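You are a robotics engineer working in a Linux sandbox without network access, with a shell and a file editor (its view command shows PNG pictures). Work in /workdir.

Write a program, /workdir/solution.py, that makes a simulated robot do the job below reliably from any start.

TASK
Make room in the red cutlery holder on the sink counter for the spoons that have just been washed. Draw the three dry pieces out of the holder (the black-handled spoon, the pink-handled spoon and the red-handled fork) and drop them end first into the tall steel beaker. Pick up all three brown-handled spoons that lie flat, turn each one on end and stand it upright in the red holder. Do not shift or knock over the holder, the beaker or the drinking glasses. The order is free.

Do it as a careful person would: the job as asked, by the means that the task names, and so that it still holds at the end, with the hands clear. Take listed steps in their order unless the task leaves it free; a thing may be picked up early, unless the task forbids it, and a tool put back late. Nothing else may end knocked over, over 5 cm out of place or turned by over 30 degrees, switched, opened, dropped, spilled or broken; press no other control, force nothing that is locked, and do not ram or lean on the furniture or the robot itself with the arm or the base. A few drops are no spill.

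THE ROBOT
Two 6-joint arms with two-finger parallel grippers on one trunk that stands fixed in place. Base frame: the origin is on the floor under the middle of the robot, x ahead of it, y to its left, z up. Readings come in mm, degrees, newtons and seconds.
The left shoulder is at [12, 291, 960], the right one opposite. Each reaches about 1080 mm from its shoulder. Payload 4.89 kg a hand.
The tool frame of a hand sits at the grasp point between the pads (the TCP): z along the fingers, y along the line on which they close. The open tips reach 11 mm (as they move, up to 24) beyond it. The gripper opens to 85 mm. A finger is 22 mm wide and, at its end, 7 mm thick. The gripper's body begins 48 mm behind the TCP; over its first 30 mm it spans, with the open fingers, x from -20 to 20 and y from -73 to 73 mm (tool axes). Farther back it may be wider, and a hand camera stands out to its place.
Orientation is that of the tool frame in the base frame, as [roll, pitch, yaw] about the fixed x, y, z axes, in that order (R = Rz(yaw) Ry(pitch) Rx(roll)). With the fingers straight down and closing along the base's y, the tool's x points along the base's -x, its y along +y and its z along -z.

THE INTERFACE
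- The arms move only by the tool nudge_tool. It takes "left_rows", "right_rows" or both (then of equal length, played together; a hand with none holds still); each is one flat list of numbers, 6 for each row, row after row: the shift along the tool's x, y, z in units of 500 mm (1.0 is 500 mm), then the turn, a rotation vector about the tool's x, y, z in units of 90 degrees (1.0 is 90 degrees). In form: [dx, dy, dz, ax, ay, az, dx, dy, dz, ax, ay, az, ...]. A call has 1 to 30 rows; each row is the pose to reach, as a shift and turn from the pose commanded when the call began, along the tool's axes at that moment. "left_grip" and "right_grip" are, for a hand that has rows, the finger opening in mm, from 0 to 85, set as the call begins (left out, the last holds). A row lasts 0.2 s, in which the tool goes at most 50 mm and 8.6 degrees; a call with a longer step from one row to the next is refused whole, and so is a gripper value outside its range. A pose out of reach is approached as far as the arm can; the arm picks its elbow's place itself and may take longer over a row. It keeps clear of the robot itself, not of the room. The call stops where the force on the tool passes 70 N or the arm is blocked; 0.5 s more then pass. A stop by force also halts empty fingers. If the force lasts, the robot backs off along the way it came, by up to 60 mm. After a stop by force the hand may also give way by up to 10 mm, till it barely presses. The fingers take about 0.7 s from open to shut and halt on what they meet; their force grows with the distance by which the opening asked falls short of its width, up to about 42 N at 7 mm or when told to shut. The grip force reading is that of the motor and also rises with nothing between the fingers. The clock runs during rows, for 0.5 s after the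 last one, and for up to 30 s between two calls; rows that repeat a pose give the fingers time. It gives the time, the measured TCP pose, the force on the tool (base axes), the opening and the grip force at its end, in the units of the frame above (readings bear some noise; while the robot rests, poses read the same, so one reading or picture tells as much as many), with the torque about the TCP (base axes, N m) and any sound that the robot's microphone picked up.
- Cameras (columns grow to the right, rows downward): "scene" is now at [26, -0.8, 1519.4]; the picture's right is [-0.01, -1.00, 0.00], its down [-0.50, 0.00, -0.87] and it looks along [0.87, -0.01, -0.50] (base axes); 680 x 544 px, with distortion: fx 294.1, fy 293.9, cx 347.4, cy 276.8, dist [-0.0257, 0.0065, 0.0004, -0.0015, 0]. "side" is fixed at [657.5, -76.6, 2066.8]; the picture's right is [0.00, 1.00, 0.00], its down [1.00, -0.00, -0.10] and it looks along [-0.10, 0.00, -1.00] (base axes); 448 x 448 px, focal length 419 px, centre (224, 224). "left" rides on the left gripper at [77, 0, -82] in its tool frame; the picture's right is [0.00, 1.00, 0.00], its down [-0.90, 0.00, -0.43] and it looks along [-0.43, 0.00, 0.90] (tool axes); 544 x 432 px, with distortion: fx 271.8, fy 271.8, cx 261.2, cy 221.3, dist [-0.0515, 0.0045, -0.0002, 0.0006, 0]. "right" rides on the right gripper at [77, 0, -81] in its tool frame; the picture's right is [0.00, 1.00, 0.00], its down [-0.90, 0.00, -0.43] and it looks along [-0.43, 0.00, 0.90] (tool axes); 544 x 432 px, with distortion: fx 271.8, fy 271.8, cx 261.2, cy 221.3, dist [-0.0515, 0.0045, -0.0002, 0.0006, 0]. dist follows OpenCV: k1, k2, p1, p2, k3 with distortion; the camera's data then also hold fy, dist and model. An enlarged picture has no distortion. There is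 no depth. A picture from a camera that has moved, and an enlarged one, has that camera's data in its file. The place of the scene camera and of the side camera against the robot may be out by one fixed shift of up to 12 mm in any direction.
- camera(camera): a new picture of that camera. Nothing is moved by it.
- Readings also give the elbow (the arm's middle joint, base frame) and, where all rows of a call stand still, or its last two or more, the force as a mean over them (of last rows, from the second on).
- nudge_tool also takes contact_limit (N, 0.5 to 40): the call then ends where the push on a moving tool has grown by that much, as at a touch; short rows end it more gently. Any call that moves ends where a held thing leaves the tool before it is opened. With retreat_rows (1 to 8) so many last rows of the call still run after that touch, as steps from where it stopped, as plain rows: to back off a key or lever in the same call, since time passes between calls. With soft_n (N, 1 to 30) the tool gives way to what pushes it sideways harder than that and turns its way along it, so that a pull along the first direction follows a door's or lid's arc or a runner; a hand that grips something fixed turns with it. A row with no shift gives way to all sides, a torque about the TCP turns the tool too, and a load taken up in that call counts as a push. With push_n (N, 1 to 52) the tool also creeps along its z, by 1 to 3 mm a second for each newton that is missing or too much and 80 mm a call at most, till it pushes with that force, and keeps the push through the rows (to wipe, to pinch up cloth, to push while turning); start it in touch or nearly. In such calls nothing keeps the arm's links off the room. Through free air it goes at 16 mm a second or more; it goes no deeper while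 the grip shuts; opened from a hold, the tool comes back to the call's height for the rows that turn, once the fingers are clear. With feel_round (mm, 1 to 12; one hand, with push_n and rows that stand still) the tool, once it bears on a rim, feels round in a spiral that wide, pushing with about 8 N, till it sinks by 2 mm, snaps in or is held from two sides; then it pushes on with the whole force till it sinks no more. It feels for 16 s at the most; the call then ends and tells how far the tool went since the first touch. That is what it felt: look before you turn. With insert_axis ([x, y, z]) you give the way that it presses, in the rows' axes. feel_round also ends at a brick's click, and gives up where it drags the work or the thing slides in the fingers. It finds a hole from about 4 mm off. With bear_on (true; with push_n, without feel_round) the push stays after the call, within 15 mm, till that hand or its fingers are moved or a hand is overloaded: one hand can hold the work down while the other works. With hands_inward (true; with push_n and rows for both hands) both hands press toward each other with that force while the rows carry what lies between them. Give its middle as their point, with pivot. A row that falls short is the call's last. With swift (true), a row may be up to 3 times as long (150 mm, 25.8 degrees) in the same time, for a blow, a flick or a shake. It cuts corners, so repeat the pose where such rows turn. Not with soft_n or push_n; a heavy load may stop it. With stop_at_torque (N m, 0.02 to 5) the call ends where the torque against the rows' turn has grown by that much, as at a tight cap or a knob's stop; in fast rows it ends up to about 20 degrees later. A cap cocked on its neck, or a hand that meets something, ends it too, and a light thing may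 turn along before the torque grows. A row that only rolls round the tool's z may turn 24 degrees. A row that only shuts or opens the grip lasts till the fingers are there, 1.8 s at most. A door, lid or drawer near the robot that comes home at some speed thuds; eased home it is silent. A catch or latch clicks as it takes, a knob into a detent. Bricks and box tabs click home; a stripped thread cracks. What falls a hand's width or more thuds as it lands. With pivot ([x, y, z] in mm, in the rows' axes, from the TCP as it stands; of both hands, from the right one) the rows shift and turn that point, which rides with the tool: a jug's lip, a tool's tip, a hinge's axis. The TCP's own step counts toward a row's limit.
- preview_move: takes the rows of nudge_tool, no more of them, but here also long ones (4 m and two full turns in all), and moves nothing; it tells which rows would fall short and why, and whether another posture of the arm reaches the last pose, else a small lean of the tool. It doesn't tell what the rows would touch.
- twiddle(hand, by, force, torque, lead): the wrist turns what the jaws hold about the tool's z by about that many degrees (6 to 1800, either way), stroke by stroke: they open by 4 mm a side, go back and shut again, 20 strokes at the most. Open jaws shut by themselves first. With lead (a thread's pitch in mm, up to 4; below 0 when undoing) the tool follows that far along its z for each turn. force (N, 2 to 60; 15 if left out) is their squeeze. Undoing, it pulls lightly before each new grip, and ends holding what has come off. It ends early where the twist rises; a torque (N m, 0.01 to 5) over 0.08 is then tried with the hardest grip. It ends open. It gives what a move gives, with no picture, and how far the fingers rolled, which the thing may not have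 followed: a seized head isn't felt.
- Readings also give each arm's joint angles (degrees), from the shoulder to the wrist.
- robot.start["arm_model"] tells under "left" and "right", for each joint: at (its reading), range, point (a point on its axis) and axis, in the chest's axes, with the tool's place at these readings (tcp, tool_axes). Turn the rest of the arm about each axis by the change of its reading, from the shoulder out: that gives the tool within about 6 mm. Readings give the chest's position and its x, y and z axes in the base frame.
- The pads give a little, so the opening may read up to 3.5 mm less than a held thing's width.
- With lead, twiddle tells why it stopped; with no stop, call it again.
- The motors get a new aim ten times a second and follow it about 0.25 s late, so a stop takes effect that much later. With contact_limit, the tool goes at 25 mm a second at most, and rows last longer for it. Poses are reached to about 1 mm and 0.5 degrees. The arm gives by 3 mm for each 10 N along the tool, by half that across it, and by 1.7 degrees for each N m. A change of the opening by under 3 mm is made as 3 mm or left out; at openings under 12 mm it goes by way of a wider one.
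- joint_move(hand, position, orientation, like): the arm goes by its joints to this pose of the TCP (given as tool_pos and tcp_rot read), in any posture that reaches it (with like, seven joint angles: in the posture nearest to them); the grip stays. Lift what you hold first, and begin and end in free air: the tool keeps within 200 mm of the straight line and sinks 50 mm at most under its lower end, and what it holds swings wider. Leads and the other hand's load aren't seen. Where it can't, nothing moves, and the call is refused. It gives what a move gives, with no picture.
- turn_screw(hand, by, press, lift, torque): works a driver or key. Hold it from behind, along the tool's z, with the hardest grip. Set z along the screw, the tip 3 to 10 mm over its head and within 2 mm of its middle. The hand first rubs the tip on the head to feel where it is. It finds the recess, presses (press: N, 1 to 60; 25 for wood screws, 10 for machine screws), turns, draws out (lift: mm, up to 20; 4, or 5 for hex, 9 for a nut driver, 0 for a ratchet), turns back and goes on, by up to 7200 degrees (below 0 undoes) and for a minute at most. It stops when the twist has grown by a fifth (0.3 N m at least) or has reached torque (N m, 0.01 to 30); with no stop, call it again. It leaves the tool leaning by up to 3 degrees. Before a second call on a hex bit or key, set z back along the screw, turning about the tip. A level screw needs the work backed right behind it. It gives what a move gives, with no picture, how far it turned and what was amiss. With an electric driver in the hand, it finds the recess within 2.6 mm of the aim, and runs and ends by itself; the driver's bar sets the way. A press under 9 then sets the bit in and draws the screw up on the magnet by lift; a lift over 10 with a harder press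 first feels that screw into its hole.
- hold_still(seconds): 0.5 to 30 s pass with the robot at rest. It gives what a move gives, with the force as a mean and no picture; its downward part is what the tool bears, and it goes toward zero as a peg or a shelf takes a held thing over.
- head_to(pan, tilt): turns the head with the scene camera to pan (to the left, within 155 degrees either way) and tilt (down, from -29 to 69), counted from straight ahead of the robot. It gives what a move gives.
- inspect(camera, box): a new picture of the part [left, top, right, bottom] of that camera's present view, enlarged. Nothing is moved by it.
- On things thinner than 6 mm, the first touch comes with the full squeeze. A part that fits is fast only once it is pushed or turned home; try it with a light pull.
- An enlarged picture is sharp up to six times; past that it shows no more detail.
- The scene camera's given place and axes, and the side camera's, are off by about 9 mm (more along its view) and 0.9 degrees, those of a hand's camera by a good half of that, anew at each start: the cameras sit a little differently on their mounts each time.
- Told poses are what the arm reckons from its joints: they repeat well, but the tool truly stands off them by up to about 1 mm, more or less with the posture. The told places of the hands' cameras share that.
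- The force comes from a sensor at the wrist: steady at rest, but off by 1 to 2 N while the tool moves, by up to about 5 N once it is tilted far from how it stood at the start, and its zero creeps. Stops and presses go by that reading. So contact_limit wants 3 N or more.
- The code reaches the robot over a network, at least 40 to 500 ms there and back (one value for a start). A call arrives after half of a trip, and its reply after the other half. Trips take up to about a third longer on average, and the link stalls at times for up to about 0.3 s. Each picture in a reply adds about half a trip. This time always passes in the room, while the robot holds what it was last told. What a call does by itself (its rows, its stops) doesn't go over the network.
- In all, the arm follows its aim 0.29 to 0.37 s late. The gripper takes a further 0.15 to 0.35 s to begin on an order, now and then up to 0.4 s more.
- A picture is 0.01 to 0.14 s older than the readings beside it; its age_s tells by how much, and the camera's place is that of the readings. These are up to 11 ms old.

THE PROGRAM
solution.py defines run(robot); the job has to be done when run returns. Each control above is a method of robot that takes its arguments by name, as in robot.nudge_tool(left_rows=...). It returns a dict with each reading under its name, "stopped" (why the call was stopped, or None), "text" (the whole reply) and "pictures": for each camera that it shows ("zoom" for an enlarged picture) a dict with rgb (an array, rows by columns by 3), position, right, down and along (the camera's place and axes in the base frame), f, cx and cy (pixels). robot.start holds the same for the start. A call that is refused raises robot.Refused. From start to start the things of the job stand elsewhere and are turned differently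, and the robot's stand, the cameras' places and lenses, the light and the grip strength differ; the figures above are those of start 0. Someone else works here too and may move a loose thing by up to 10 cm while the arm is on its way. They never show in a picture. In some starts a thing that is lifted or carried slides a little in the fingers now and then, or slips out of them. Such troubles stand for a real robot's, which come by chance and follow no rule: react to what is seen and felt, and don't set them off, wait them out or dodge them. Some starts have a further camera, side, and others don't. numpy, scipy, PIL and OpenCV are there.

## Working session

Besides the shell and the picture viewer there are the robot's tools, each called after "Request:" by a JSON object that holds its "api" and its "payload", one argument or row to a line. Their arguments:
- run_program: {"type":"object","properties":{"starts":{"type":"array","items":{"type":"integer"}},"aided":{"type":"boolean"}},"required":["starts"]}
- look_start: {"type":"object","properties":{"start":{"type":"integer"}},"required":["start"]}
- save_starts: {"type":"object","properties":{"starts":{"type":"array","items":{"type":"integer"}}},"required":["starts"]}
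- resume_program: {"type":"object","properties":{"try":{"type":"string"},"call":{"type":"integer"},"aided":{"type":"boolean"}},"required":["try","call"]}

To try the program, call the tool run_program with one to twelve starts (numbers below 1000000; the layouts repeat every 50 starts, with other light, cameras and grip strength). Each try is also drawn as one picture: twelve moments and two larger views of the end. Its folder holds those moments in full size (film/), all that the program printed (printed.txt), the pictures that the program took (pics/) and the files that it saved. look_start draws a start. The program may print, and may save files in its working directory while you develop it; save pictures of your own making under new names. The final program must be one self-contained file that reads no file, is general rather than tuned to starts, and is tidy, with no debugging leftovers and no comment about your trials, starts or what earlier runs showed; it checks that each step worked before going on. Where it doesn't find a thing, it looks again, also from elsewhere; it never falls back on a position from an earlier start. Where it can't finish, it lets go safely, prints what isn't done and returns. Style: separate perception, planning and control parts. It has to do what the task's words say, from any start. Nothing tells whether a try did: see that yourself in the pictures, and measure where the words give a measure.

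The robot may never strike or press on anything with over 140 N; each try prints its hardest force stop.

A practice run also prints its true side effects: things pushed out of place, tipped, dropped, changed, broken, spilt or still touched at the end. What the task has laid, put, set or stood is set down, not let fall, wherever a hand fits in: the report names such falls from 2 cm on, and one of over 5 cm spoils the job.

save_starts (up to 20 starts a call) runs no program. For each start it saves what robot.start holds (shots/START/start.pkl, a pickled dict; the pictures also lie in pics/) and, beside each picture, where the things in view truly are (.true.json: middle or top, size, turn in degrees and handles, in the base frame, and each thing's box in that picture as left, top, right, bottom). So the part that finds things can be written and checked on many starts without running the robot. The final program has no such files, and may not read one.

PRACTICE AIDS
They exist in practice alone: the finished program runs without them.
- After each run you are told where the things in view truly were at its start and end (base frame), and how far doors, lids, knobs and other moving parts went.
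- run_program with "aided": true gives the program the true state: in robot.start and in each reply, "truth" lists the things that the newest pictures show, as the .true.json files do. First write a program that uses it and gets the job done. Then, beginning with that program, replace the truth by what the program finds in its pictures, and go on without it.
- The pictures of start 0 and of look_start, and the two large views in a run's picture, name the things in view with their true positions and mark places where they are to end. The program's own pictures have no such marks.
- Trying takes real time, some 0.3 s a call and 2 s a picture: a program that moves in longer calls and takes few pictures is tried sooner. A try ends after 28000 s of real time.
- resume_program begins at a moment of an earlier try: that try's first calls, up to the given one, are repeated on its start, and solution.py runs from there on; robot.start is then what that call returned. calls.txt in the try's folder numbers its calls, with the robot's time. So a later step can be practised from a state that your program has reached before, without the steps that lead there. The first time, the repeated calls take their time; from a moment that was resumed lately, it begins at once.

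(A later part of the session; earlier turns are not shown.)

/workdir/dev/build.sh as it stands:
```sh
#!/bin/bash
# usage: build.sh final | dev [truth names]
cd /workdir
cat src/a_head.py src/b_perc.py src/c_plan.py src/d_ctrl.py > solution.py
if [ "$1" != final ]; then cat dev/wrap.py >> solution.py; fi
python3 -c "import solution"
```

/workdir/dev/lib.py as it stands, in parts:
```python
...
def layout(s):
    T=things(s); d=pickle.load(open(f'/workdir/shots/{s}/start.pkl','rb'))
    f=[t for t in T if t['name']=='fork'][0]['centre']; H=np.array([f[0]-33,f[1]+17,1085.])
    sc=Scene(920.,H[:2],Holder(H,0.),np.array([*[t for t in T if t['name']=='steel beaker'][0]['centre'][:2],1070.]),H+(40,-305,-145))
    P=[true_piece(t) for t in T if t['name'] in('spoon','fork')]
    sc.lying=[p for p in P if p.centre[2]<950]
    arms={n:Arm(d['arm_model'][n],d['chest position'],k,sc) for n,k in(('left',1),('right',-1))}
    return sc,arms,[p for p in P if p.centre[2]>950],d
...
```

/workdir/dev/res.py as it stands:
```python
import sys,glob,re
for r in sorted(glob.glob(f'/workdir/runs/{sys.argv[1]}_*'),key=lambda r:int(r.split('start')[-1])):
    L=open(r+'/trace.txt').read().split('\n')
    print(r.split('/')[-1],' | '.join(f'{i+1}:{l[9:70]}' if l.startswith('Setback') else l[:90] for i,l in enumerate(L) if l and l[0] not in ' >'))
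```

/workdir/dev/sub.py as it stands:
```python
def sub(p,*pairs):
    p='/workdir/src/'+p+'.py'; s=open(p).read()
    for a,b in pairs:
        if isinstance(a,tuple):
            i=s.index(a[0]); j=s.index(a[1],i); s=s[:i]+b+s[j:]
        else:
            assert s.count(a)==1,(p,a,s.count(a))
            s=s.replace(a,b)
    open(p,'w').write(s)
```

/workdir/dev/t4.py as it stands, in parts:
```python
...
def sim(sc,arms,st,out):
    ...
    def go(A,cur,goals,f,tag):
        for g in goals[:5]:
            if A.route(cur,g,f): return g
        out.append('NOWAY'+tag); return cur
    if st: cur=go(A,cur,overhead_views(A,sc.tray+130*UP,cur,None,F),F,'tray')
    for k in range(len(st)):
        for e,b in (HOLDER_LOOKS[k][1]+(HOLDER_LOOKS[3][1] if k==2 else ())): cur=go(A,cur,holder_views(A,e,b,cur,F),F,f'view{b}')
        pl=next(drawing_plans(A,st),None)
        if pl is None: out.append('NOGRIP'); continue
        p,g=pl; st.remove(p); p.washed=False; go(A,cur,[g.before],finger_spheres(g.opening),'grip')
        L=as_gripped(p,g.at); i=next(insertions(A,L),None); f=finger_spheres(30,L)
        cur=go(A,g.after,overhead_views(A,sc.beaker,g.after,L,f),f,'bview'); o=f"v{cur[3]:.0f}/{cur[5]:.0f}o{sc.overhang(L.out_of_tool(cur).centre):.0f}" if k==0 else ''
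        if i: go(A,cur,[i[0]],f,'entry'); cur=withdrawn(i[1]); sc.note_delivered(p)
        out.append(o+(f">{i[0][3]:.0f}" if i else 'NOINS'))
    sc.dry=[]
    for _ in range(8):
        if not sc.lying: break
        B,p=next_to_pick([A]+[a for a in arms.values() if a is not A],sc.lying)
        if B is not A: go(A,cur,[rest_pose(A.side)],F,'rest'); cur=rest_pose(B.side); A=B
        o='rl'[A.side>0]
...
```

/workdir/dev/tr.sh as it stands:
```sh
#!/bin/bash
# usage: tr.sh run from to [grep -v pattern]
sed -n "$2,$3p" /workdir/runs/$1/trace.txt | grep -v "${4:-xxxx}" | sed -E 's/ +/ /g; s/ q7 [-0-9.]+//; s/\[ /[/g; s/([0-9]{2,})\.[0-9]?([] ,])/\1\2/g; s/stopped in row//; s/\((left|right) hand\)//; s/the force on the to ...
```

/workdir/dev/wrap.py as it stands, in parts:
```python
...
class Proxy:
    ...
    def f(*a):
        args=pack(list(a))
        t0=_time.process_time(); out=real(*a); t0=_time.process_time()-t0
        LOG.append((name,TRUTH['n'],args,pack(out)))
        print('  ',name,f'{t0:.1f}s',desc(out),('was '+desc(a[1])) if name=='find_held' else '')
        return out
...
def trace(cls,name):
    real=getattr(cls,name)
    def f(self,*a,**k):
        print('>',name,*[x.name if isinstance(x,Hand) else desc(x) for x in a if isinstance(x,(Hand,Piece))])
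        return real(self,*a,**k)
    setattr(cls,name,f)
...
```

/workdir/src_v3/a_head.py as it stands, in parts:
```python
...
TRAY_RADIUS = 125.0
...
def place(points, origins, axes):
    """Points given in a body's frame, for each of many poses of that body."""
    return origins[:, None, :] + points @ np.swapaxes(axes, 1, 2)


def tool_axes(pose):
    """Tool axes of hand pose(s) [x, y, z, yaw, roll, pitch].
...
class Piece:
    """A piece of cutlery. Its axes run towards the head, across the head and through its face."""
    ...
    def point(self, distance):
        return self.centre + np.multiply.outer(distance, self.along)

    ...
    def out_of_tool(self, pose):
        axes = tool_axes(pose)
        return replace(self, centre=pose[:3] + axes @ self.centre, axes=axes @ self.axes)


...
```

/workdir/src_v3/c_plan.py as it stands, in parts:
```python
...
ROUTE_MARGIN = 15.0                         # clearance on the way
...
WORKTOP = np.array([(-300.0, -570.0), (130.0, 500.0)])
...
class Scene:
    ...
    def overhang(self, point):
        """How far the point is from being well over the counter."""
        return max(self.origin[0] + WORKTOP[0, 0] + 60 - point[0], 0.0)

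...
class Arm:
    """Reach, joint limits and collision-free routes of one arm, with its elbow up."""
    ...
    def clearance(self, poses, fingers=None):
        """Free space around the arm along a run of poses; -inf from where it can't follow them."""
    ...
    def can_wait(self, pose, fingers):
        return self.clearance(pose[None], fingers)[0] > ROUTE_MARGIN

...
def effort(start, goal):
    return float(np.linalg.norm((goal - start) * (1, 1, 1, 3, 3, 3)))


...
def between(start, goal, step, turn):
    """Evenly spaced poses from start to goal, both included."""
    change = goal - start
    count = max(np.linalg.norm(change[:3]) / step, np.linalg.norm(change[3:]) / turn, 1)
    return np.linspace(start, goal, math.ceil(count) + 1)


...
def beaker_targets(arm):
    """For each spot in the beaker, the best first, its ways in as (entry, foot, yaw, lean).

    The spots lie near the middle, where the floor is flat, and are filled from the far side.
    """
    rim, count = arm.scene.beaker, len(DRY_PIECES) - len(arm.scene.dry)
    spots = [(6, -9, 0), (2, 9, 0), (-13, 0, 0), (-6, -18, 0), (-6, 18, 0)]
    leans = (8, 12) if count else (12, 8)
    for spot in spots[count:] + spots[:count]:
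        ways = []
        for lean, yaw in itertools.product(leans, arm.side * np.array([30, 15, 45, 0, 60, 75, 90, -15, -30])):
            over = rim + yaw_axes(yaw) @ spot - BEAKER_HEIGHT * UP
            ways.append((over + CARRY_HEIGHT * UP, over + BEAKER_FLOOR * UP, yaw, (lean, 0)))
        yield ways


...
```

Request:
{"api": "run_program", "payload": {
  "starts": [75,61,69,52,53,54,55,56],
  "aided": true
}}

```text
start 75: the program ran to its end; ended at 466 s after 206 calls; force stops 0; side effects: none; picture: runs/024_start75/film.png
truly, at the start (base frame, mm): spoon middle [841.0, 1.0, 1011.0], turned -1.0 degrees; steel beaker middle [661.0, -384.0, 995.0], turned 143.0 degrees; fork middle [873.0, 3.0, 1016.0], turned 0.0 degrees; spoon middle [854.0, 38.0, 1013.0], turned 16.0 degrees; spoon middle [759.0, 412.0, 927.0], turned 24.0 degrees; spoon middle [657.0, 81.0, 924.0], turned 176.0 degrees; spoon middle [646.0, -50.0, 924.0], turned -42.0 degrees
truly, at the end (base frame, mm): spoon middle [679.0, -406.0, 1015.0], turned -47.0 degrees; steel beaker middle [661.0, -384.0, 995.0], turned 143.0 degrees; fork middle [671.0, -389.0, 1015.0], turned -31.0 degrees; spoon middle [685.0, -387.0, 1015.0], turned -30.0 degrees; spoon middle [855.0, 52.0, 1014.0], turned 1.0 degrees; cutlery holder top [840.0, 20.0, 924.0], turned -90.0 degrees; spoon middle [861.0, -25.0, 1014.0], turned 5.0 degrees; spoon middle [865.0, 68.0, 1015.0], turned 0.0 degrees
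truly, parts that move: kitchen tap handle turns from 0 (shut) to 90 (open) degrees: -0 at the start, -0 to -0 on the way, -0 at the end; kitchen tap spout turns from -30 (shut) to 30 (open) degrees: 0 at the start, 0 to 0 on the way, 0 at the end
Done.

start 61: the program ran to its end; ended at 418 s after 189 calls; force stops 0; side effects: none; picture: runs/024_start61/film.png
truly, at the start (base frame, mm): spoon middle [791.0, 1.0, 1011.0], turned -1.0 degrees; steel beaker middle [604.0, -286.0, 995.0], turned 102.0 degrees; fork middle [823.0, 3.0, 1016.0], turned 0.0 degrees; spoon middle [804.0, 38.0, 1013.0], turned 16.0 degrees; spoon middle [638.0, 326.0, 927.0], turned 89.0 degrees; spoon middle [580.0, 60.0, 924.0], turned 0.0 degrees; spoon middle [619.0, -96.0, 924.0], turned 124.0 degrees
truly, at the end (base frame, mm): spoon middle [618.0, -320.0, 1016.0], turned -93.0 degrees; steel beaker middle [604.0, -286.0, 995.0], turned 102.0 degrees; fork middle [627.0, -296.0, 1014.0], turned -39.0 degrees; spoon middle [620.0, -289.0, 1014.0], turned -21.0 degrees; spoon middle [816.0, 67.0, 1015.0], turned 0.0 degrees; spoon middle [810.0, -26.0, 1014.0], turned 6.0 degrees; spoon middle [807.0, 51.0, 1015.0], turned -1.0 degrees
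Setback: a piece is not where it was seen
Done.

start 69: the program ran to its end; ended at 433 s after 198 calls; force stops 0; side effects: none; picture: runs/024_start69/film.png
truly, at the start (base frame, mm): spoon middle [841.0, 1.0, 1011.0], turned -1.0 degrees; steel beaker middle [685.0, -376.0, 995.0], turned -9.0 degrees; fork middle [873.0, 3.0, 1016.0], turned 0.0 degrees; spoon middle [854.0, 39.0, 1013.0], turned 16.0 degrees; spoon middle [729.0, 333.0, 927.0], turned 164.0 degrees; spoon middle [630.0, 60.0, 924.0], turned 0.0 degrees; spoon middle [661.0, -94.0, 924.0], turned 86.0 degrees
truly, at the end (base frame, mm): spoon middle [703.0, -395.0, 1015.0], turned -34.0 degrees; steel beaker middle [685.0, -376.0, 995.0], turned -9.0 degrees; fork middle [695.0, -380.0, 1015.0], turned -33.0 degrees; spoon middle [708.0, -378.0, 1015.0], turned -33.0 degrees; spoon middle [862.0, 65.0, 1014.0], turned -5.0 degrees; cutlery holder top [840.0, 20.0, 924.0], turned -90.0 degrees; spoon middle [854.0, 50.0, 1014.0], turned 0.0 degrees; spoon middle [862.0, -26.0, 1014.0], turned 5.0 degrees
Setback: a spoon slipped out of the fingers
Done.

start 52: the program ran to its end; ended at 417 s after 191 calls; force stops 0; side effects: none; picture: runs/024_start52/film.png
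truly, at the start (base frame, mm): spoon middle [791.0, 1.0, 1011.0], turned -1.0 degrees; steel beaker middle [553.0, -383.0, 995.0], turned -109.0 degrees; fork middle [823.0, 3.0, 1016.0], turned 0.0 degrees; spoon middle [804.0, 39.0, 1013.0], turned 16.0 degrees; spoon middle [752.0, 368.0, 927.0], turned -123.0 degrees; cutlery holder top [790.0, 20.0, 924.0], turned -90.0 degrees; spoon middle [562.0, 70.0, 924.0], turned -166.0 degrees; spoon middle [611.0, -37.0, 924.0], turned -8.0 degrees
truly, at the end (base frame, mm): spoon middle [572.0, -402.0, 1015.0], turned -29.0 degrees; steel beaker middle [553.0, -383.0, 995.0], turned -109.0 degrees; fork middle [577.0, -384.0, 1015.0], turned -27.0 degrees; spoon middle [564.0, -385.0, 1015.0], turned -25.0 degrees; spoon middle [804.0, 70.0, 1012.0], turned 0.0 degrees; cutlery holder top [790.0, 20.0, 924.0], turned -90.0 degrees; spoon middle [811.0, -26.0, 1014.0], turned 6.0 degrees; spoon middle [803.0, 49.0, 1014.0], turned 3.0 degrees
Done.

start 53: the program ran to its end; ended at 396 s after 184 calls; force stops 0; side effects: none; picture: runs/024_start53/film.png
truly, at the start (base frame, mm): spoon middle [741.0, 1.0, 1011.0], turned -1.0 degrees; steel beaker middle [535.0, -314.0, 995.0], turned -5.0 degrees; fork middle [773.0, 3.0, 1016.0], turned 0.0 degrees; spoon middle [754.0, 38.0, 1013.0], turned 16.0 degrees; spoon middle [699.0, 290.0, 927.0], turned -136.0 degrees; cutlery holder top [740.0, 20.0, 924.0], turned -90.0 degrees; spoon middle [503.0, 25.0, 924.0], turned -179.0 degrees; spoon middle [546.0, -134.0, 924.0], turned -3.0 degrees
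truly, at the end (base frame, mm): spoon middle [554.0, -337.0, 1016.0], turned -40.0 degrees; steel beaker middle [535.0, -314.0, 995.0], turned -4.0 degrees; fork middle [544.0, -318.0, 1015.0], turned -32.0 degrees; spoon middle [559.0, -318.0, 1016.0], turned -30.0 degrees; spoon middle [756.0, 53.0, 1014.0], turned 0.0 degrees; cutlery holder top [740.0, 20.0, 924.0], turned -90.0 degrees; spoon middle [764.0, 66.0, 1015.0], turned 0.0 degrees; spoon middle [766.0, -28.0, 1015.0], turned 0.0 degrees
Setback: the fingers closed to 0 mm instead of 30 mm
Done.

start 54: the program ran to its end; ended at 492 s after 195 calls; force stops 0; side effects: none; picture: runs/024_start54/film.png
truly, at the start (base frame, mm): spoon middle [841.0, 1.0, 1011.0], turned -1.0 degrees; steel beaker middle [580.0, -365.0, 995.0], turned 2.0 degrees; fork middle [873.0, 3.0, 1016.0], turned 0.0 degrees; spoon middle [854.0, 38.0, 1013.0], turned 16.0 degrees; spoon middle [790.0, 327.0, 927.0], turned -12.0 degrees; cutlery holder top [840.0, 20.0, 924.0], turned -90.0 degrees; spoon middle [698.0, -13.0, 924.0], turned 127.0 degrees; spoon middle [565.0, -164.0, 924.0], turned 108.0 degrees
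truly, at the end (base frame, mm): spoon middle [597.0, -384.0, 1014.0], turned -32.0 degrees; steel beaker middle [581.0, -365.0, 995.0], turned 1.0 degrees; fork middle [590.0, -370.0, 1015.0], turned -30.0 degrees; spoon middle [604.0, -365.0, 1015.0], turned -29.0 degrees; spoon middle [856.0, 55.0, 1015.0], turned 3.0 degrees; cutlery holder top [840.0, 20.0, 924.0], turned -90.0 degrees; spoon middle [864.0, 66.0, 1015.0], turned -4.0 degrees; spoon middle [866.0, -25.0, 1015.0], turned 7.0 degrees
truly, parts that move: kitchen tap handle turns from 0 (shut) to 90 (open) degrees: -0 at the start, -0 to -0 on the way, -0 at the end
Done.

start 55: the program ran to its end; ended at 513 s after 222 calls; force stops 0; side effects: none; picture: runs/024_start55/film.png
truly, at the start (base frame, mm): spoon middle [791.0, 1.0, 1011.0], turned -1.0 degrees; steel beaker middle [615.0, -332.0, 995.0], turned 89.0 degrees; fork middle [823.0, 3.0, 1016.0], turned 0.0 degrees; spoon middle [804.0, 39.0, 1013.0], turned 16.0 degrees; spoon middle [606.0, 402.0, 927.0], turned 70.0 degrees; cutlery holder top [790.0, 20.0, 924.0], turned -90.0 degrees; spoon middle [580.0, 60.0, 924.0], turned 0.0 degrees; spoon middle [608.0, -97.0, 924.0], turned -6.0 degrees
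truly, at the end (base frame, mm): spoon middle [634.0, -353.0, 1015.0], turned -32.0 degrees; steel beaker middle [618.0, -332.0, 995.0], turned 85.0 degrees; fork middle [627.0, -338.0, 1015.0], turned -31.0 degrees; spoon middle [640.0, -334.0, 1015.0], turned -33.0 degrees; spoon middle [812.0, 65.0, 1014.0], turned -8.0 degrees; cutlery holder top [790.0, 20.0, 924.0], turned -90.0 degrees; spoon middle [801.0, 52.0, 1013.0], turned 0.0 degrees; spoon middle [816.0, -29.0, 1015.0], turned 0.0 degrees
Done.

start 56: the program ran to its end; ended at 449 s after 208 calls; force stops 0; side effects: none; picture: runs/024_start56/film.png
truly, at the start (base frame, mm): spoon middle [841.0, 1.0, 1011.0], turned -1.0 degrees; steel beaker middle [595.0, -283.0, 995.0], turned -122.0 degrees; fork middle [873.0, 3.0, 1016.0], turned 0.0 degrees; spoon middle [854.0, 39.0, 1013.0], turned 16.0 degrees; spoon middle [772.0, 411.0, 927.0], turned 118.0 degrees; spoon middle [620.0, 34.0, 924.0], turned 1.0 degrees; spoon middle [621.0, -77.0, 924.0], turned -147.0 degrees
truly, at the end (base frame, mm): spoon middle [613.0, -304.0, 1015.0], turned -32.0 degrees; steel beaker middle [595.0, -283.0, 995.0], turned -122.0 degrees; fork middle [607.0, -287.0, 1015.0], turned -26.0 degrees; spoon middle [618.0, -283.0, 1015.0], turned -27.0 degrees; spoon middle [866.0, 67.0, 1015.0], turned 0.0 degrees; cutlery holder top [840.0, 20.0, 924.0], turned -90.0 degrees; spoon middle [855.0, 51.0, 1014.0], turned 1.0 degrees; spoon middle [866.0, -27.0, 1015.0], turned 0.0 degrees
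truly, parts that move: kitchen tap handle turns from 0 (shut) to 90 (open) degrees: -0 at the start, -0 to -0 on the way, -0 at the end; kitchen tap spout turns from -30 (shut) to 30 (open) degrees: 0 at the start, 0 to 0 on the way, 0 at the end
Setback: a spoon slipped out of the fingers
Done.
```

```bash
cd /workdir && python3 dev/res.py 024; grep -n "stee(" runs/024_start55/trace.txt | grep -o "^[0-9]*\|stee([^)]*)" | paste - - ; W=150 dev/tr.sh 024_start55 45 118 'find_holder\|o 85\|o 84'
```

```text
024_start52 Done.
024_start53 124:the fingers closed to 0 mm instead of 30 mm | Done.
024_start54 Done.
024_start55 Done.
024_start56 37:a spoon slipped out of the fingers | Done.
024_start61 233:a piece is not where it was seen | Done.
024_start69 35:a spoon slipped out of the fingers | Done.
024_start75 Done.
1	stee(615,-332,995 y89 t0 f920)
50	stee(618,-332,995 y85 t0 f920)
 find_held 0.4s spoon[615 -344 1205] y-115 e89 s0.80 was spoon[614 -344 1209] y-122 e89 s0.65
 #40 t86 r [598 -336 1310 -30 0.2 75] o 30 F [-5.8, -0.6, 1.6] 
 #41 t90 r [616 -348 1218 -30 -0.2 69] o 30 F [-5.9, -0.7, 2.0] 
 #42 t95 r [633 -357 1131 -30 0.3 63] o 30 F [-5.6, -0.9, 2.1] 
 #43 t98 r [632 -356 1113 -30 -0.1 63] o 30 F [-5.4, 0.0, 2.2]  12 : TOUCH
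 T spoo(631,-354,1016 y-34 t78 f924) stee(618,-332,995 y85 t0 f920)
 find_beaker 0.3s None 
 #45 t100 r [634 -356 1114 -30 -0.1 63] o 39 F [-5.2, -0.9, 2.2] 
 #46 t102 r [603 -339 1169 -30 -0.1 63] o 38 F [-5.2, -0.8, 1.8] 
> draw
 T spoo(633,-353,1015 y-31 t78 f924)
 find_standing 3.9s spoon[802 38 1011] y14 e70 s0.89; fork[821 2.9 1016] y-1 e82 s0.85 
 #51 t117 r [665 37 1134 -7.7 0.2 47] o 39 F [-4.3, -0.5, 1.5] 
 #52 t120 r [795 43 1147 6.6 -0.3 51] o 39 F [-6.2, -0.4, 0.6] 
 #53 t123 r [817 47 1106 6.8 -0.2 51] o 39 F [-5.1, -0.6, 0.7] 
 #54 t124 r [817 47 1106 6.7 -0.3 52] o 30 F [-5.4, -0.6, 1.1] 
 #55 t128 r [768 60 1304 -2.9 0.1 72 ] o 30 F [-6.8, -0.5, 0.7] 
> deliver
 T spoo(785,60,1211 y-38 t90 f1118)
 find_held 0.4s spoon[784 59 1207] y-22 e89 s0.62 was spoon[785 60 1210] y-26 e90 s0.89
 #57 t133 r [614 -211 1153 -90 -0.3 24] o 30 F [0.0, 0.0, 1.5] 
 T spoo(614,-154,1077 y-90 t43 f1010)
 find_beaker 0.3s [617 -332 1070 ] 
 #59 t138 r [608 -315 1306 -30 -0.3 72] o 30 F [-6.2, -0.5, 2.1] 
 T spoo(623,-325,1213 y125 t90 f1121)
 find_held 0.3s spoon[623 -325 1209] y161 e90 s0.71 was spoon[622 -325 1209] y95 e90 s0.62
 #61 t140 r [607 -316 1307 -30 0.2 72] o 30 F [-5.8, -0.8, 1.9] 
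 #62 t144 r [620 -323 1215 -29 0.2 68] o 30 F [-5.7, -0.8, 2.3] 
 #63 t149 r [631 -330 1129 -29 -0.3 64] o 30 F [-5.1, -0.8, 1.5] 
 #64 t152 r [630 -330 1111 -30 0.1 64] o 30 F [-5.1, -0.5, 2.3]  12 : TOUCH
 T spoo(634,-332,1016 y-32 t82 f924)
 find_beaker 0.3s None 
 #66 t154 r [631 -330 1111 -29 0.1 64] o 39 F [-5.1, -0.6, 2.0] 
 #67 t156 r [600 -312 1166 -29 0.2 64] o 39 F [-5.3, -0.7, 1.6] 
> draw
 T spoo(634,-353,1015 y-32 t76 f924) spoo(640,-334,1015 y-32 t78 f924)
 find_standing 2.2s fork[820 2.7 1016] y-1 e80 s0.84 
 #72 t168 r [666 36 1134 -7.9 -0.1 47] o 27 F [-4.7, -0.5, 1.1] 
 #73 t171 r [800 3.2 1151 0.4 0.4 52] o 27 F [-4.9, -0.4, 1.3] 
 #74 t174 r [823 2.6 1109 0.3 -0.1 51] o 27 F [-5.1, 0.0, 1.8] 
 #75 t175 r [822 2.6 1109 0.3 -0.1 51] o 19 F [-5.2, -0.2, 2.2] 
 #76 t179 r [771 -19 1302 -9.9 0.5 62] o 19 F [-6.0, -0.4, 1.6] 
> deliver
 T fork(789,-21,1210 y-175 t93 f1117)
 find_held 0.3s fork[788 -22 1206] y-170 e88 s0.66 was fork[786 -21 1209] y-147 e89 s0.84
 #78 t184 r [616 -212 1152 -89 -0.2 25] o 19 F [0.3, -0.3, 1.5] 
 T fork(616,-172,1066 y-90 t58 f986)
 find_beaker 0.4s [617 -333 1070 ] 
 #80 t189 r [594 -320 1306 -30 0.2 60] o 19 F [-4.4, -0.3, 1.6] 
 T fork(608,-328,1211 y156 t93 f1119)
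 find_held 0.3s fork[607 -328 1208] y160 e88 s0.70 was fork[606 -327 1209] y-136 e89 s0.66
 #82 t191 r [595 -319 1307 -29 -0.2 58] o 19 F [-4.3, 0.2, 1.7] 
 #83 t195 r [606 -326 1215 -29 -0.1 54] o 19 F [-4.2, -0.3, 1.9] 
 #84 t200 r [618 -332 1128 -30 0.1 50] o 19 F [-3.8, -0.3, 1.9] 
 #85 t203 r [618 -332 1112 -30 0.1 50] o 19 F [-3.9, -0.4, 2.1]  12 : TOUCH
 T fork(618,-332,1016 y-31 t82 f924)
 find_beaker 0.3s None 
 #87 t205 r [618 -332 1112 -29 0.1 50] o 28 F [-4.1, -0.8, 2.2] 
 #88 t207 r [587 -315 1167 -29 0.1 50] o 28 F [-3.4, -0.8, 1.2] 
> pick
> view_lying right spoonB[602 -116 925 ] y-7 e0 s0.73
 T fork(627,-338,1015 y-31 t76 f924) spoo(640,-334,1015 y-33 t76 f924)
 find_lying 1.4s spoonB[579 59 925 ] y-0 e0 s0.79; spoonB[607 -97 925 ] y-6 e0 s0.72 
 #91 t214 r [544 -115 1035 -0.4 0. 24] o 30 F [-2.2, -0.4, 0.9] 
 #92 t217 r [568 -104 1011 -96 0. 12 ] o 30 F [-0.2, 0.1, 1.7] 
```

```bash
cd /workdir && cat > dev/h2.py <<'E'
import glob,re,sys
for r in sorted(glob.glob(f'/workdir/runs/{sys.argv[1]}_*')):
    k=0;o=[];first=None;fh=None
    try: L=open(r+'/trace.txt').read().split('\n')
    except Exception: continue
    for l in L:
        if l.startswith('> deliver'): k+=1
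        for name,pat in(('B',r'stee\((\d+),(-?\d+),\d+ y(-?\d+) t(\d+)'),('H',r'cutl\((\d+),(-?\d+),\d+ y(-?\d+) t(\d+)')):
            m=re.search(pat,l)
            if m:
                v=list(map(int,m.groups()))
                if name=='B':
                    if first is None: first=v
                    elif v!=first: o.append(f'B{k}{[a-b for a,b in zip(v,first)]}')
                elif v[2]!=-90 or v[3] or v[0]%50!=40 or v[1]%50!=20: o.append(f'H{k}{v}')
    if o: print(r[-11:],*o)
E
python3 dev/h2.py '0[12][34567]'
```

```text
013_start10 H4[740, -32, -90, 0]
013_start12 H6[790, -29, -90, 0]
013_start14 H5[790, -32, -90, 0] H6[790, -28, -90, 0]
013_start17 H4[790, 22, -90, 0] H5[791, 19, -90, 0]
013_start20 H4[840, -31, -90, 0] H5[840, -29, -90, 0]
/013_start5 H4[790, 19, -90, 0]
/013_start7 H4[790, 18, -90, 0] H5[791, 20, -90, 0]
/013_start8 H4[790, 18, -90, 0]
015_start11 B1[0, 0, -1, 0]
015_start18 B1[0, -1, 1, 0]
015_start19 B1[0, -1, 1, 0] B1[-1, -2, 3, 0]
016_start25 B1[-1, -1, 1, 0] B1[-1, -2, 3, 0]
016_start26 B1[0, -1, 0, 0]
016_start27 B1[0, -1, 0, 1] B1[0, 0, -1, 0]
017_start51 B1[0, -1, 0, 0]
017_start59 B1[0, -1, 0, 1]
017_start61 B1[0, -1, 0, 1]
017_start69 B1[0, 0, 1, 0]
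017_start74 B1[0, -1, 0, 1] B1[-1, -1, 1, 0]
017_start75 H0[841, 20, -90, 0]
023_start75 H0[841, 20, -90, 0] H1[840, 21, -91, 0] B2[-1, 0, 0, 0] H4[847, 26, -93, 0] H4[847, 25, -93, 0] H4[847, 24, -93, 0] H4[847, 23, -93, 0] H4[847, 22, -93, 0] H4[848, 21, -93, 0]
024_start53 B1[0, -1, 0, 1] B1[0, 0, 1, 0]
024_start54 B1[1, 0, -1, 0]
024_start55 B1[3, 0, -4, 0]
024_start75 B1[0, -1, 0, 1]
```

```bash
cd /workdir && sed -i 's/spots = \[(6, -9, 0), (2, 9, 0), (-13, 0, 0)/spots = [(2, -7, 0), (2, 10, 0), (-14, 0, 0)/' src/c_plan.py && grep -n "spots = \[(2" src/c_plan.py && grep -n -B9 -A6 "slipped" runs/017_start61/trace.txt | tail -22 | cut -c1-170; for r in runs/0{13,14,16,17,24}_*; do grep -B1 "slipped" $r/trace.txt 2>/dev/null | grep "#" | sed "s|^|${r#runs/} |" | cut -c1-95; done
```

```text
529:    spots = [(2, -7, 0), (2, 10, 0), (-14, 0, 0), (-6, -18, 0), (-6, 18, 0)]
39-   #35 t88.7 r [ 657.3  -13.4 1092.3    6.1    0.    65.6] o 85.1 F [0.8, -1.9, -0.7] q7 -169.2  
40-     T spoo(815,-2,1016 y8 t82 f924) fork(823,3,1016 y2 t83 f924)
41-   find_holder 0.9s [ 788.9   19.5 1084.8] y0.0 
42-   #37 t91.7 r [ 663.7   37.2 1132.6   -8.1   -0.1   47.5] o 85.1 F [0.7, -1.0, -1.1] q7 -146.4  
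43-   find_holder 0.9s [ 789.2   19.5 1084.8] y-0.1 
--
145-   #111 t279.6 r [ 572.9  -61.5 1010.8 -122.2   -0.    -4.1] o 46.2 F [-0.1, 0.1, 0.4] q7 -36.1  
146-   #112 t283.9 r [576.7 -33.3 989.2 122.6  -0.1 -32. ] o 46.2 F [-0.2, 0.6, -1.1] q7 94.4  
147-   #113 t286.1 r [576.5 -33.3 957.1 122.6  -0.1 -32. ] o 46.2 F [0.0, 0.8, -0.8] q7 94.5  
148-   #114 t288.6 r [576.1 -32.8 943.7 122.5  -0.  -32. ] o 46.2 F [-0.1, 0.9, -0.2] q7 94.5 stopped in row 10 (right hand): the force on the tool changed by as much as 
149-   #115 t289.7 r [576.  -33.  945.7 122.5  -0.1 -32. ] o 46.2 F [-0.1, 0.8, -1.1] q7 94.5  
150-   #116 t291.2 r [576.9 -32.9 945.9 122.6  -0.1 -32. ] o 30.0 F [0.2, 0.9, -1.1] q7 94.5  
151-   #117 t292.7 r [576.9 -32.7 988.7 122.5  -0.1 -31.9] o 30.0 F [-0.4, 0.9, -1.9] q7 94.5  
152-> deliver
153-   #118 t297.1 r [ 574.7  -23.6 1116.  -172.7    0.3   15.5] o 0.0 F [-0.5, 1.1, 0.4] q7 16.3 stopped in row 15 (right hand): the held thing left the tool; the comman
154:Setback: a spoon slipped out of the fingers
155-> pick
156-> view_lying right spoonB[609.7 -19.5 923.8] y-173 e0 s0.67
157-   #119 t300.6 r [ 609.6   38.4 1034.8  -90.    -0.1   25.3] o 85.1 F [-0.8, 1.0, -0.8] q7 -51.4  ['heard: thud, thud']
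158-     T spoo(356,-142,4 y-57 t179 f-1)
159-   find_lying 2.5s spoonB[578.8  59.3 924.8] y0 e0 s0.74 
160-   #121 t305.0 r [ 578.6  117.7 1036.8  -90.1    0.    24.8] o 85.1 F [-0.5, 1.0, -0.5] q7 -45.6  
013_start14    #118 t298.7 r [ 577.9   -3.1 1048.5  170.8   -0.2   -6.5] o 0.0 F [-0.2, -0.1, -
014_start16    #101 t259.2 r [609.5 -73.3 989.5 141.4   0.  -32.1] o 0.0 F [0.2, -0.4, 0.4] q7 
014_start2    #32 t87.9 r [ 800.1   -3.8 1176.9   -6.7   -0.6   58.6] o 0.0 F [0.2, 2.3, -1.0] 
016_start24    #53 t126.0 r [ 750.1    1.5 1190.1    1.7   -0.6   58.8] o 0.0 F [-3.7, -1.2, -0
016_start24    #62 t149.2 r [ 759.     2.5 1164.2   -0.9    0.3   52.6] o 0.0 F [-2.7, -1.5, -0
016_start28    #187 t476.5 l [553.2  39.9 987.7  91.1  -0.2 -32.2] o 0.0 F [0.4, -0.7, -1.0] q7
017_start61    #34 t86.1 r [ 793.9   -6.8 1193.9   -4.1   -0.1   61.1] o 0.0 F [0.1, -1.2, -1.2
017_start61    #118 t297.1 r [ 574.7  -23.6 1116.  -172.7    0.3   15.5] o 0.0 F [-0.5, 1.1, 0.
017_start69    #34 t85.1 r [ 845.1   -6.  1195.    -8.6   -0.6   61. ] o 0.0 F [-0.1, -1.3, -0.
017_start74    #98 t244.8 r [456.2 -38.2 988.9 167.2   0.1 -32.3] o 0.0 F [-0.8, 1.1, 0.5] q7 4
017_start75    #32 t85.5 r [ 849.3   -5.6 1177.2   -0.6    1.    58.7] o 0.0 F [-1.1, 1.5, 3.0]
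024_start56    #34 t68.1 r [ 850.3   -3.3 1168.    -4.8    0.4   58. ] o 0.0 F [-1.3, -0.7, 0.6
024_start69    #32 t65.8 r [ 848.2   -3.3 1159.5   -6.7   -0.3   64.1] o 0.0 F [0.3, -1.2, 0.2]
```

```bash
cd /workdir && cat > dev/t7.py <<'E'
from t4 import *
import collections
real=Arm.route; W=collections.defaultdict(list)
def route(self,a,b,f,*x):
    r=real(self,a,b,f,*x)
    if r and len(f)>6 and sys._getframe(1).f_code.co_name=='go':
        P=np.vstack([between(u,v,34,7)[1:] for u,v in zip(r,r[1:])])
        c=place(f[6:,:3].mean(0)[None],P[:,:3],tool_axes(P))[:,0]
        x=c[:,0]-self.scene.origin[0]+300; h=c[:,2]-920
        p=1/(1+np.exp((x-20-0.7*h)/(10+0.25*h)))
        W[sys._getframe(1).f_locals['tag']].append((len(x),p.sum(),h.sum(),x.sum()))
    return r
Arm.route=route
t0=time.time(); bad=0
for s in range(int(sys.argv[1]),30,2):
    sc,arms,st,d=layout(s); o=[]; sim(sc,arms,st,o); bad+=sum('NO' in x or 'LEFT' in x for x in o)
for t,v in W.items():
    v=np.sum(v,0); print(t,'rows %d risk %.0f mean p %.2f h %.0f x %.0f'%(v[0],v[1],*(v[1:]/v[0])))
print('bad',bad,round(time.time()-t0))
E
(timeout 570 python3 dev/t7.py 0 > dev/o0.txt 2>&1 &  timeout 570 python3 dev/t7.py 1 > dev/o1.txt 2>&1; wait); paste dev/o0.txt dev/o1.txt
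```

```text
bview rows 862 risk 489 mean p 0.57 h 254 x 176	bview rows 833 risk 500 mean p 0.60 h 252 x 163
entry rows 1254 risk 849 mean p 0.68 h 260 x 126	entry rows 1224 risk 817 mean p 0.67 h 260 x 132
hview rows 1598 risk 505 mean p 0.32 h 113 x 137	hview rows 1467 risk 458 mean p 0.31 h 113 x 136
lay rows 350 risk 49 mean p 0.14 h 49 x 135	lay rows 349 risk 42 mean p 0.12 h 52 x 114
bad 0 164	bad 0 161
```

```bash
cd /workdir && cp src/c_plan.py /tmp/c_before.py && cat > dev/p9.py <<'E'
import sys; sys.path.insert(0,'/workdir/dev')
from sub import sub
sub('c_plan',
("""    def route(self, start, goal, fingers):
        \"\"\"Corner poses of the shortest free way through a small roadmap, or None.\"\"\"
""","""    def route(self, start, goal, fingers, load=None):
        \"\"\"Corner poses of a short free way through a small roadmap, or None.

        A load is kept low and away from the counter's edge as far as that takes no long detour.
        \"\"\"
"""),
("""        front = self.scene.origin[0] - 220
        spots = [start[:2], goal[:2], *((front, self.side * y) for y in (0, 160, 320))]
        heights = [start[2], goal[2], *(self.scene.counter + np.array([150, 270, 380, 440]))]
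""","""        spots = [start[:2], goal[:2], *((self.scene.origin[0] - ahead, self.side * y)
                                        for ahead in (220, 150) for y in (0, 160, 320))]
        heights = [start[2], goal[2], *(self.scene.counter + np.array([100, 150, 270, 380, 440]))]
"""),
("""        if room[1] < -ROUTE_MARGIN:
            return None
""","""        if room[1] < -ROUTE_MARGIN:
            return None
        risks = [self.scene.risk(load.out_of_tool(node).centre) if load else 0.0 for node in nodes]
"""),
("total = cost + effort(nodes[here], nodes[k]) + 30","total = cost + effort(nodes[here], nodes[k]) * (1 + K * (risks[here] + risks[k])) + 30"),
("""    def spots(self""",'''    def risk(self, point):
        """A rough chance that a piece which fell from this point would end on the floor."""
        inward, height = point[0] - self.origin[0] - WORKTOP[0, 0], max(point[2] - self.counter, 0)
        return 1 / (1 + math.exp(min((inward - 20 - 0.7 * height) / (10 + height / 4), 20)))

    def spots(self'''),
("FAR = 5000.0","FAR = 5000.0\nK = 2"))
E
python3 dev/p9.py
python3 - <<'E'
import re
s=open('/workdir/dev/t4.py').read()
s=s.replace("if A.route(cur,g,f): return g","if A.route(cur,g,f,*([Piece('spoon',f[6:,:3].mean(0),np.eye(3))] if len(f)>6 else [])): return g")
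open('/workdir/dev/t4.py','w').write(s)
E
(timeout 570 python3 dev/t7.py 0 > dev/o0.txt 2>&1 &  timeout 570 python3 dev/t7.py 1 > dev/o1.txt 2>&1; wait); paste dev/o0.txt dev/o1.txt
```

```text
bview rows 902 risk 413 mean p 0.46 h 232 x 194	bview rows 872 risk 427 mean p 0.49 h 237 x 190
entry rows 1268 risk 765 mean p 0.60 h 244 x 149	entry rows 1237 risk 774 mean p 0.63 h 250 x 144
hview rows 1672 risk 359 mean p 0.21 h 114 x 160	hview rows 1508 risk 326 mean p 0.22 h 114 x 157
lay rows 361 risk 35 mean p 0.10 h 49 x 141	lay rows 357 risk 30 mean p 0.08 h 49 x 118
bad 0 285	bad 0 287
```

```bash
cd /workdir && cat > dev/p10.py <<'E'
import sys; sys.path.insert(0,'/workdir/dev')
from sub import sub
sub('c_plan',
("\nK = 2",""),
(("        nodes = [start, goal] + [via","        queue, reached"),'''        nodes = [start, goal] + [via for via in vias if self.can_wait(via, fingers)]
        room = [min(ROUTE_MARGIN, self.clearance(node[None], fingers)[0] - 2) for node in nodes]
        if room[1] < -ROUTE_MARGIN:
            return None
        weights = [0.5 + (2 * self.scene.risk(load.out_of_tool(node)) if load else 0) for node in nodes]
'''),
("(1 + K * (risks[here] + risks[k]))","(weights[here] + weights[k])"),
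(("    def overhang(","    def spots("),'''    def risk(self, piece):
        """A rough chance that the piece would end on the floor if it fell from where it is."""
        inward, _, height = piece.centre - (*(self.origin + WORKTOP[0]), self.counter)
        return 0.5 - 0.5 * math.tanh((inward - 20 - 0.7 * height) / (20 + abs(height) / 2))

'''),
("cost += 10 * arm.scene.overhang(load.out_of_tool(pose).centre)","cost += 700 * arm.scene.risk(load.out_of_tool(pose))"))
sub('d_ctrl',("self.arm.route(self.pose, goal, fingers)","self.arm.route(self.pose, goal, fingers, self.load)"))
E
python3 dev/p10.py; sed -i 's/o{sc.overhang(L.out_of_tool(cur).centre):.0f}/r{sc.risk(L.out_of_tool(cur)):.1f}x{L.out_of_tool(cur).centre[0]-sc.origin[0]+300:.0f}/' dev/t4.py
(timeout 570 python3 dev/t4.py 0 > dev/o0.txt 2>&1 &  timeout 570 python3 dev/t4.py 1 > dev/o1.txt 2>&1; wait); cat dev/o0.txt dev/o1.txt | cut -c1-28 | paste - - -; grep -h "NO\|LEFT" dev/o0.txt dev/o1.txt
```

```text
0 v240/25r0.1x234>-30 >-30 >	2 v240/25r0.4x154>-30 >-30 >	4 v240/25r0.5x131>-30 >-30 >
6 v240/25r0.4x146>-30 >-30 >	8 v270/25r0.4x141>-30 >-30 >	10 v210/25r0.2x202>-30 >-30 
12 v270/25r0.5x131>-30 >-30 	14 v240/25r0.5x137>-15 >-15 	16 v210/25r0.2x204>-30 >-30 
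18 v240/25r0.2x213>-30 >-30 	20 v240/25r0.3x162>-30 >-30 	22 v240/25r0.4x146>-30 >-30 
24 v180/25r0.0x292>-45 >-45 	26 v240/25r0.3x167>-30 >-30 	28 v240/25r0.3x167>-45 >-30 
1 v240/25r0.4x155>-30 >-30 >	3 v240/25r0.2x186>-30 >-30 >	5 v240/25r0.1x216>-30 >-30 >
7 v210/25r0.1x218>-30 >-30 >	9 v240/25r0.2x207>-45 >-30 >	11 v270/25r0.6x114>-30 >-30 
13 v240/25r0.3x164>-15 >-30 	15 v210/25r0.2x198>-15 >-15 	17 v270/25r0.5x121>-15 >-15 
19 v240/25r0.1x236>-30 >-30 	21 v240/25r0.5x139>-15 >-30 	23 v240/25r0.3x174>-30 >-30 
25 v240/25r0.2x212>-30 >-30 	27 v240/25r0.1x228>-30 >-30 	29 v240/25r0.3x179>-15 >-15 
```

```bash
cd /workdir && cat > dev/p11.py <<'E'
import sys; sys.path.insert(0,'/workdir/dev')
from sub import sub
sub('c_plan',
(("    def risk(","    def spots("),'''    def risk(self, piece):
        """A rough chance that the piece, if it fell, would end on the floor or among the glasses."""
        inward, _, height = piece.centre - (*(self.origin + WORKTOP[0]), self.counter)
        safety = min(inward - 20, math.dist(piece.centre[:2], self.tray[:2]) - TRAY_RADIUS / 2)
        return 0.5 - 0.5 * math.tanh((safety - 0.7 * height) / (20 + abs(height) / 2))

'''),
("A load is kept low and away from the counter's edge as far as that takes no long detour.","A load is kept low and over the free counter, as far as that takes no long detour."))
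E
python3 dev/p11.py
(timeout 570 python3 dev/t4.py 0 > dev/o0.txt 2>&1 &  timeout 570 python3 dev/t4.py 1 > dev/o1.txt 2>&1; wait); cat dev/o0.txt dev/o1.txt | cut -c1-20 | paste - - - - -; grep -h "NO\|LEFT" dev/o0.txt dev/o1.txt; dev/build.sh dev
```

```text
0 v270/25r0.4x143>-3	2 v240/25r0.4x154>-3	4 v240/25r0.5x131>-3	6 v240/25r0.4x146>-3	8 v270/25r0.4x141>-3
10 v240/25r0.5x135>-	12 v270/25r0.5x131>-	14 v240/25r0.5x137>-	16 v210/25r0.3x204>-	18 v270/25r0.5x122>-
20 v240/25r0.4x162>-	22 v240/25r0.4x146>-	24 v270/25r0.6x109>-	26 v240/25r0.3x167>-	28 v240/25r0.5x167>-
1 v240/25r0.4x155>-3	3 v240/25r0.4x186>-3	5 v270/25r0.5x125>-3	7 v240/25r0.4x151>-3	9 v270/25r0.6x116>-4
11 v270/25r0.6x114>-	13 v240/25r0.3x164>-	15 v240/25r0.5x131>-	17 v270/25r0.5x121>-	19 v270/25r0.4x145>-
21 v240/25r0.5x139>-	23 v240/25r0.3x174>-	25 v270/25r0.5x121>-	27 v270/25r0.5x137>-	29 v240/25r0.3x179>-
```

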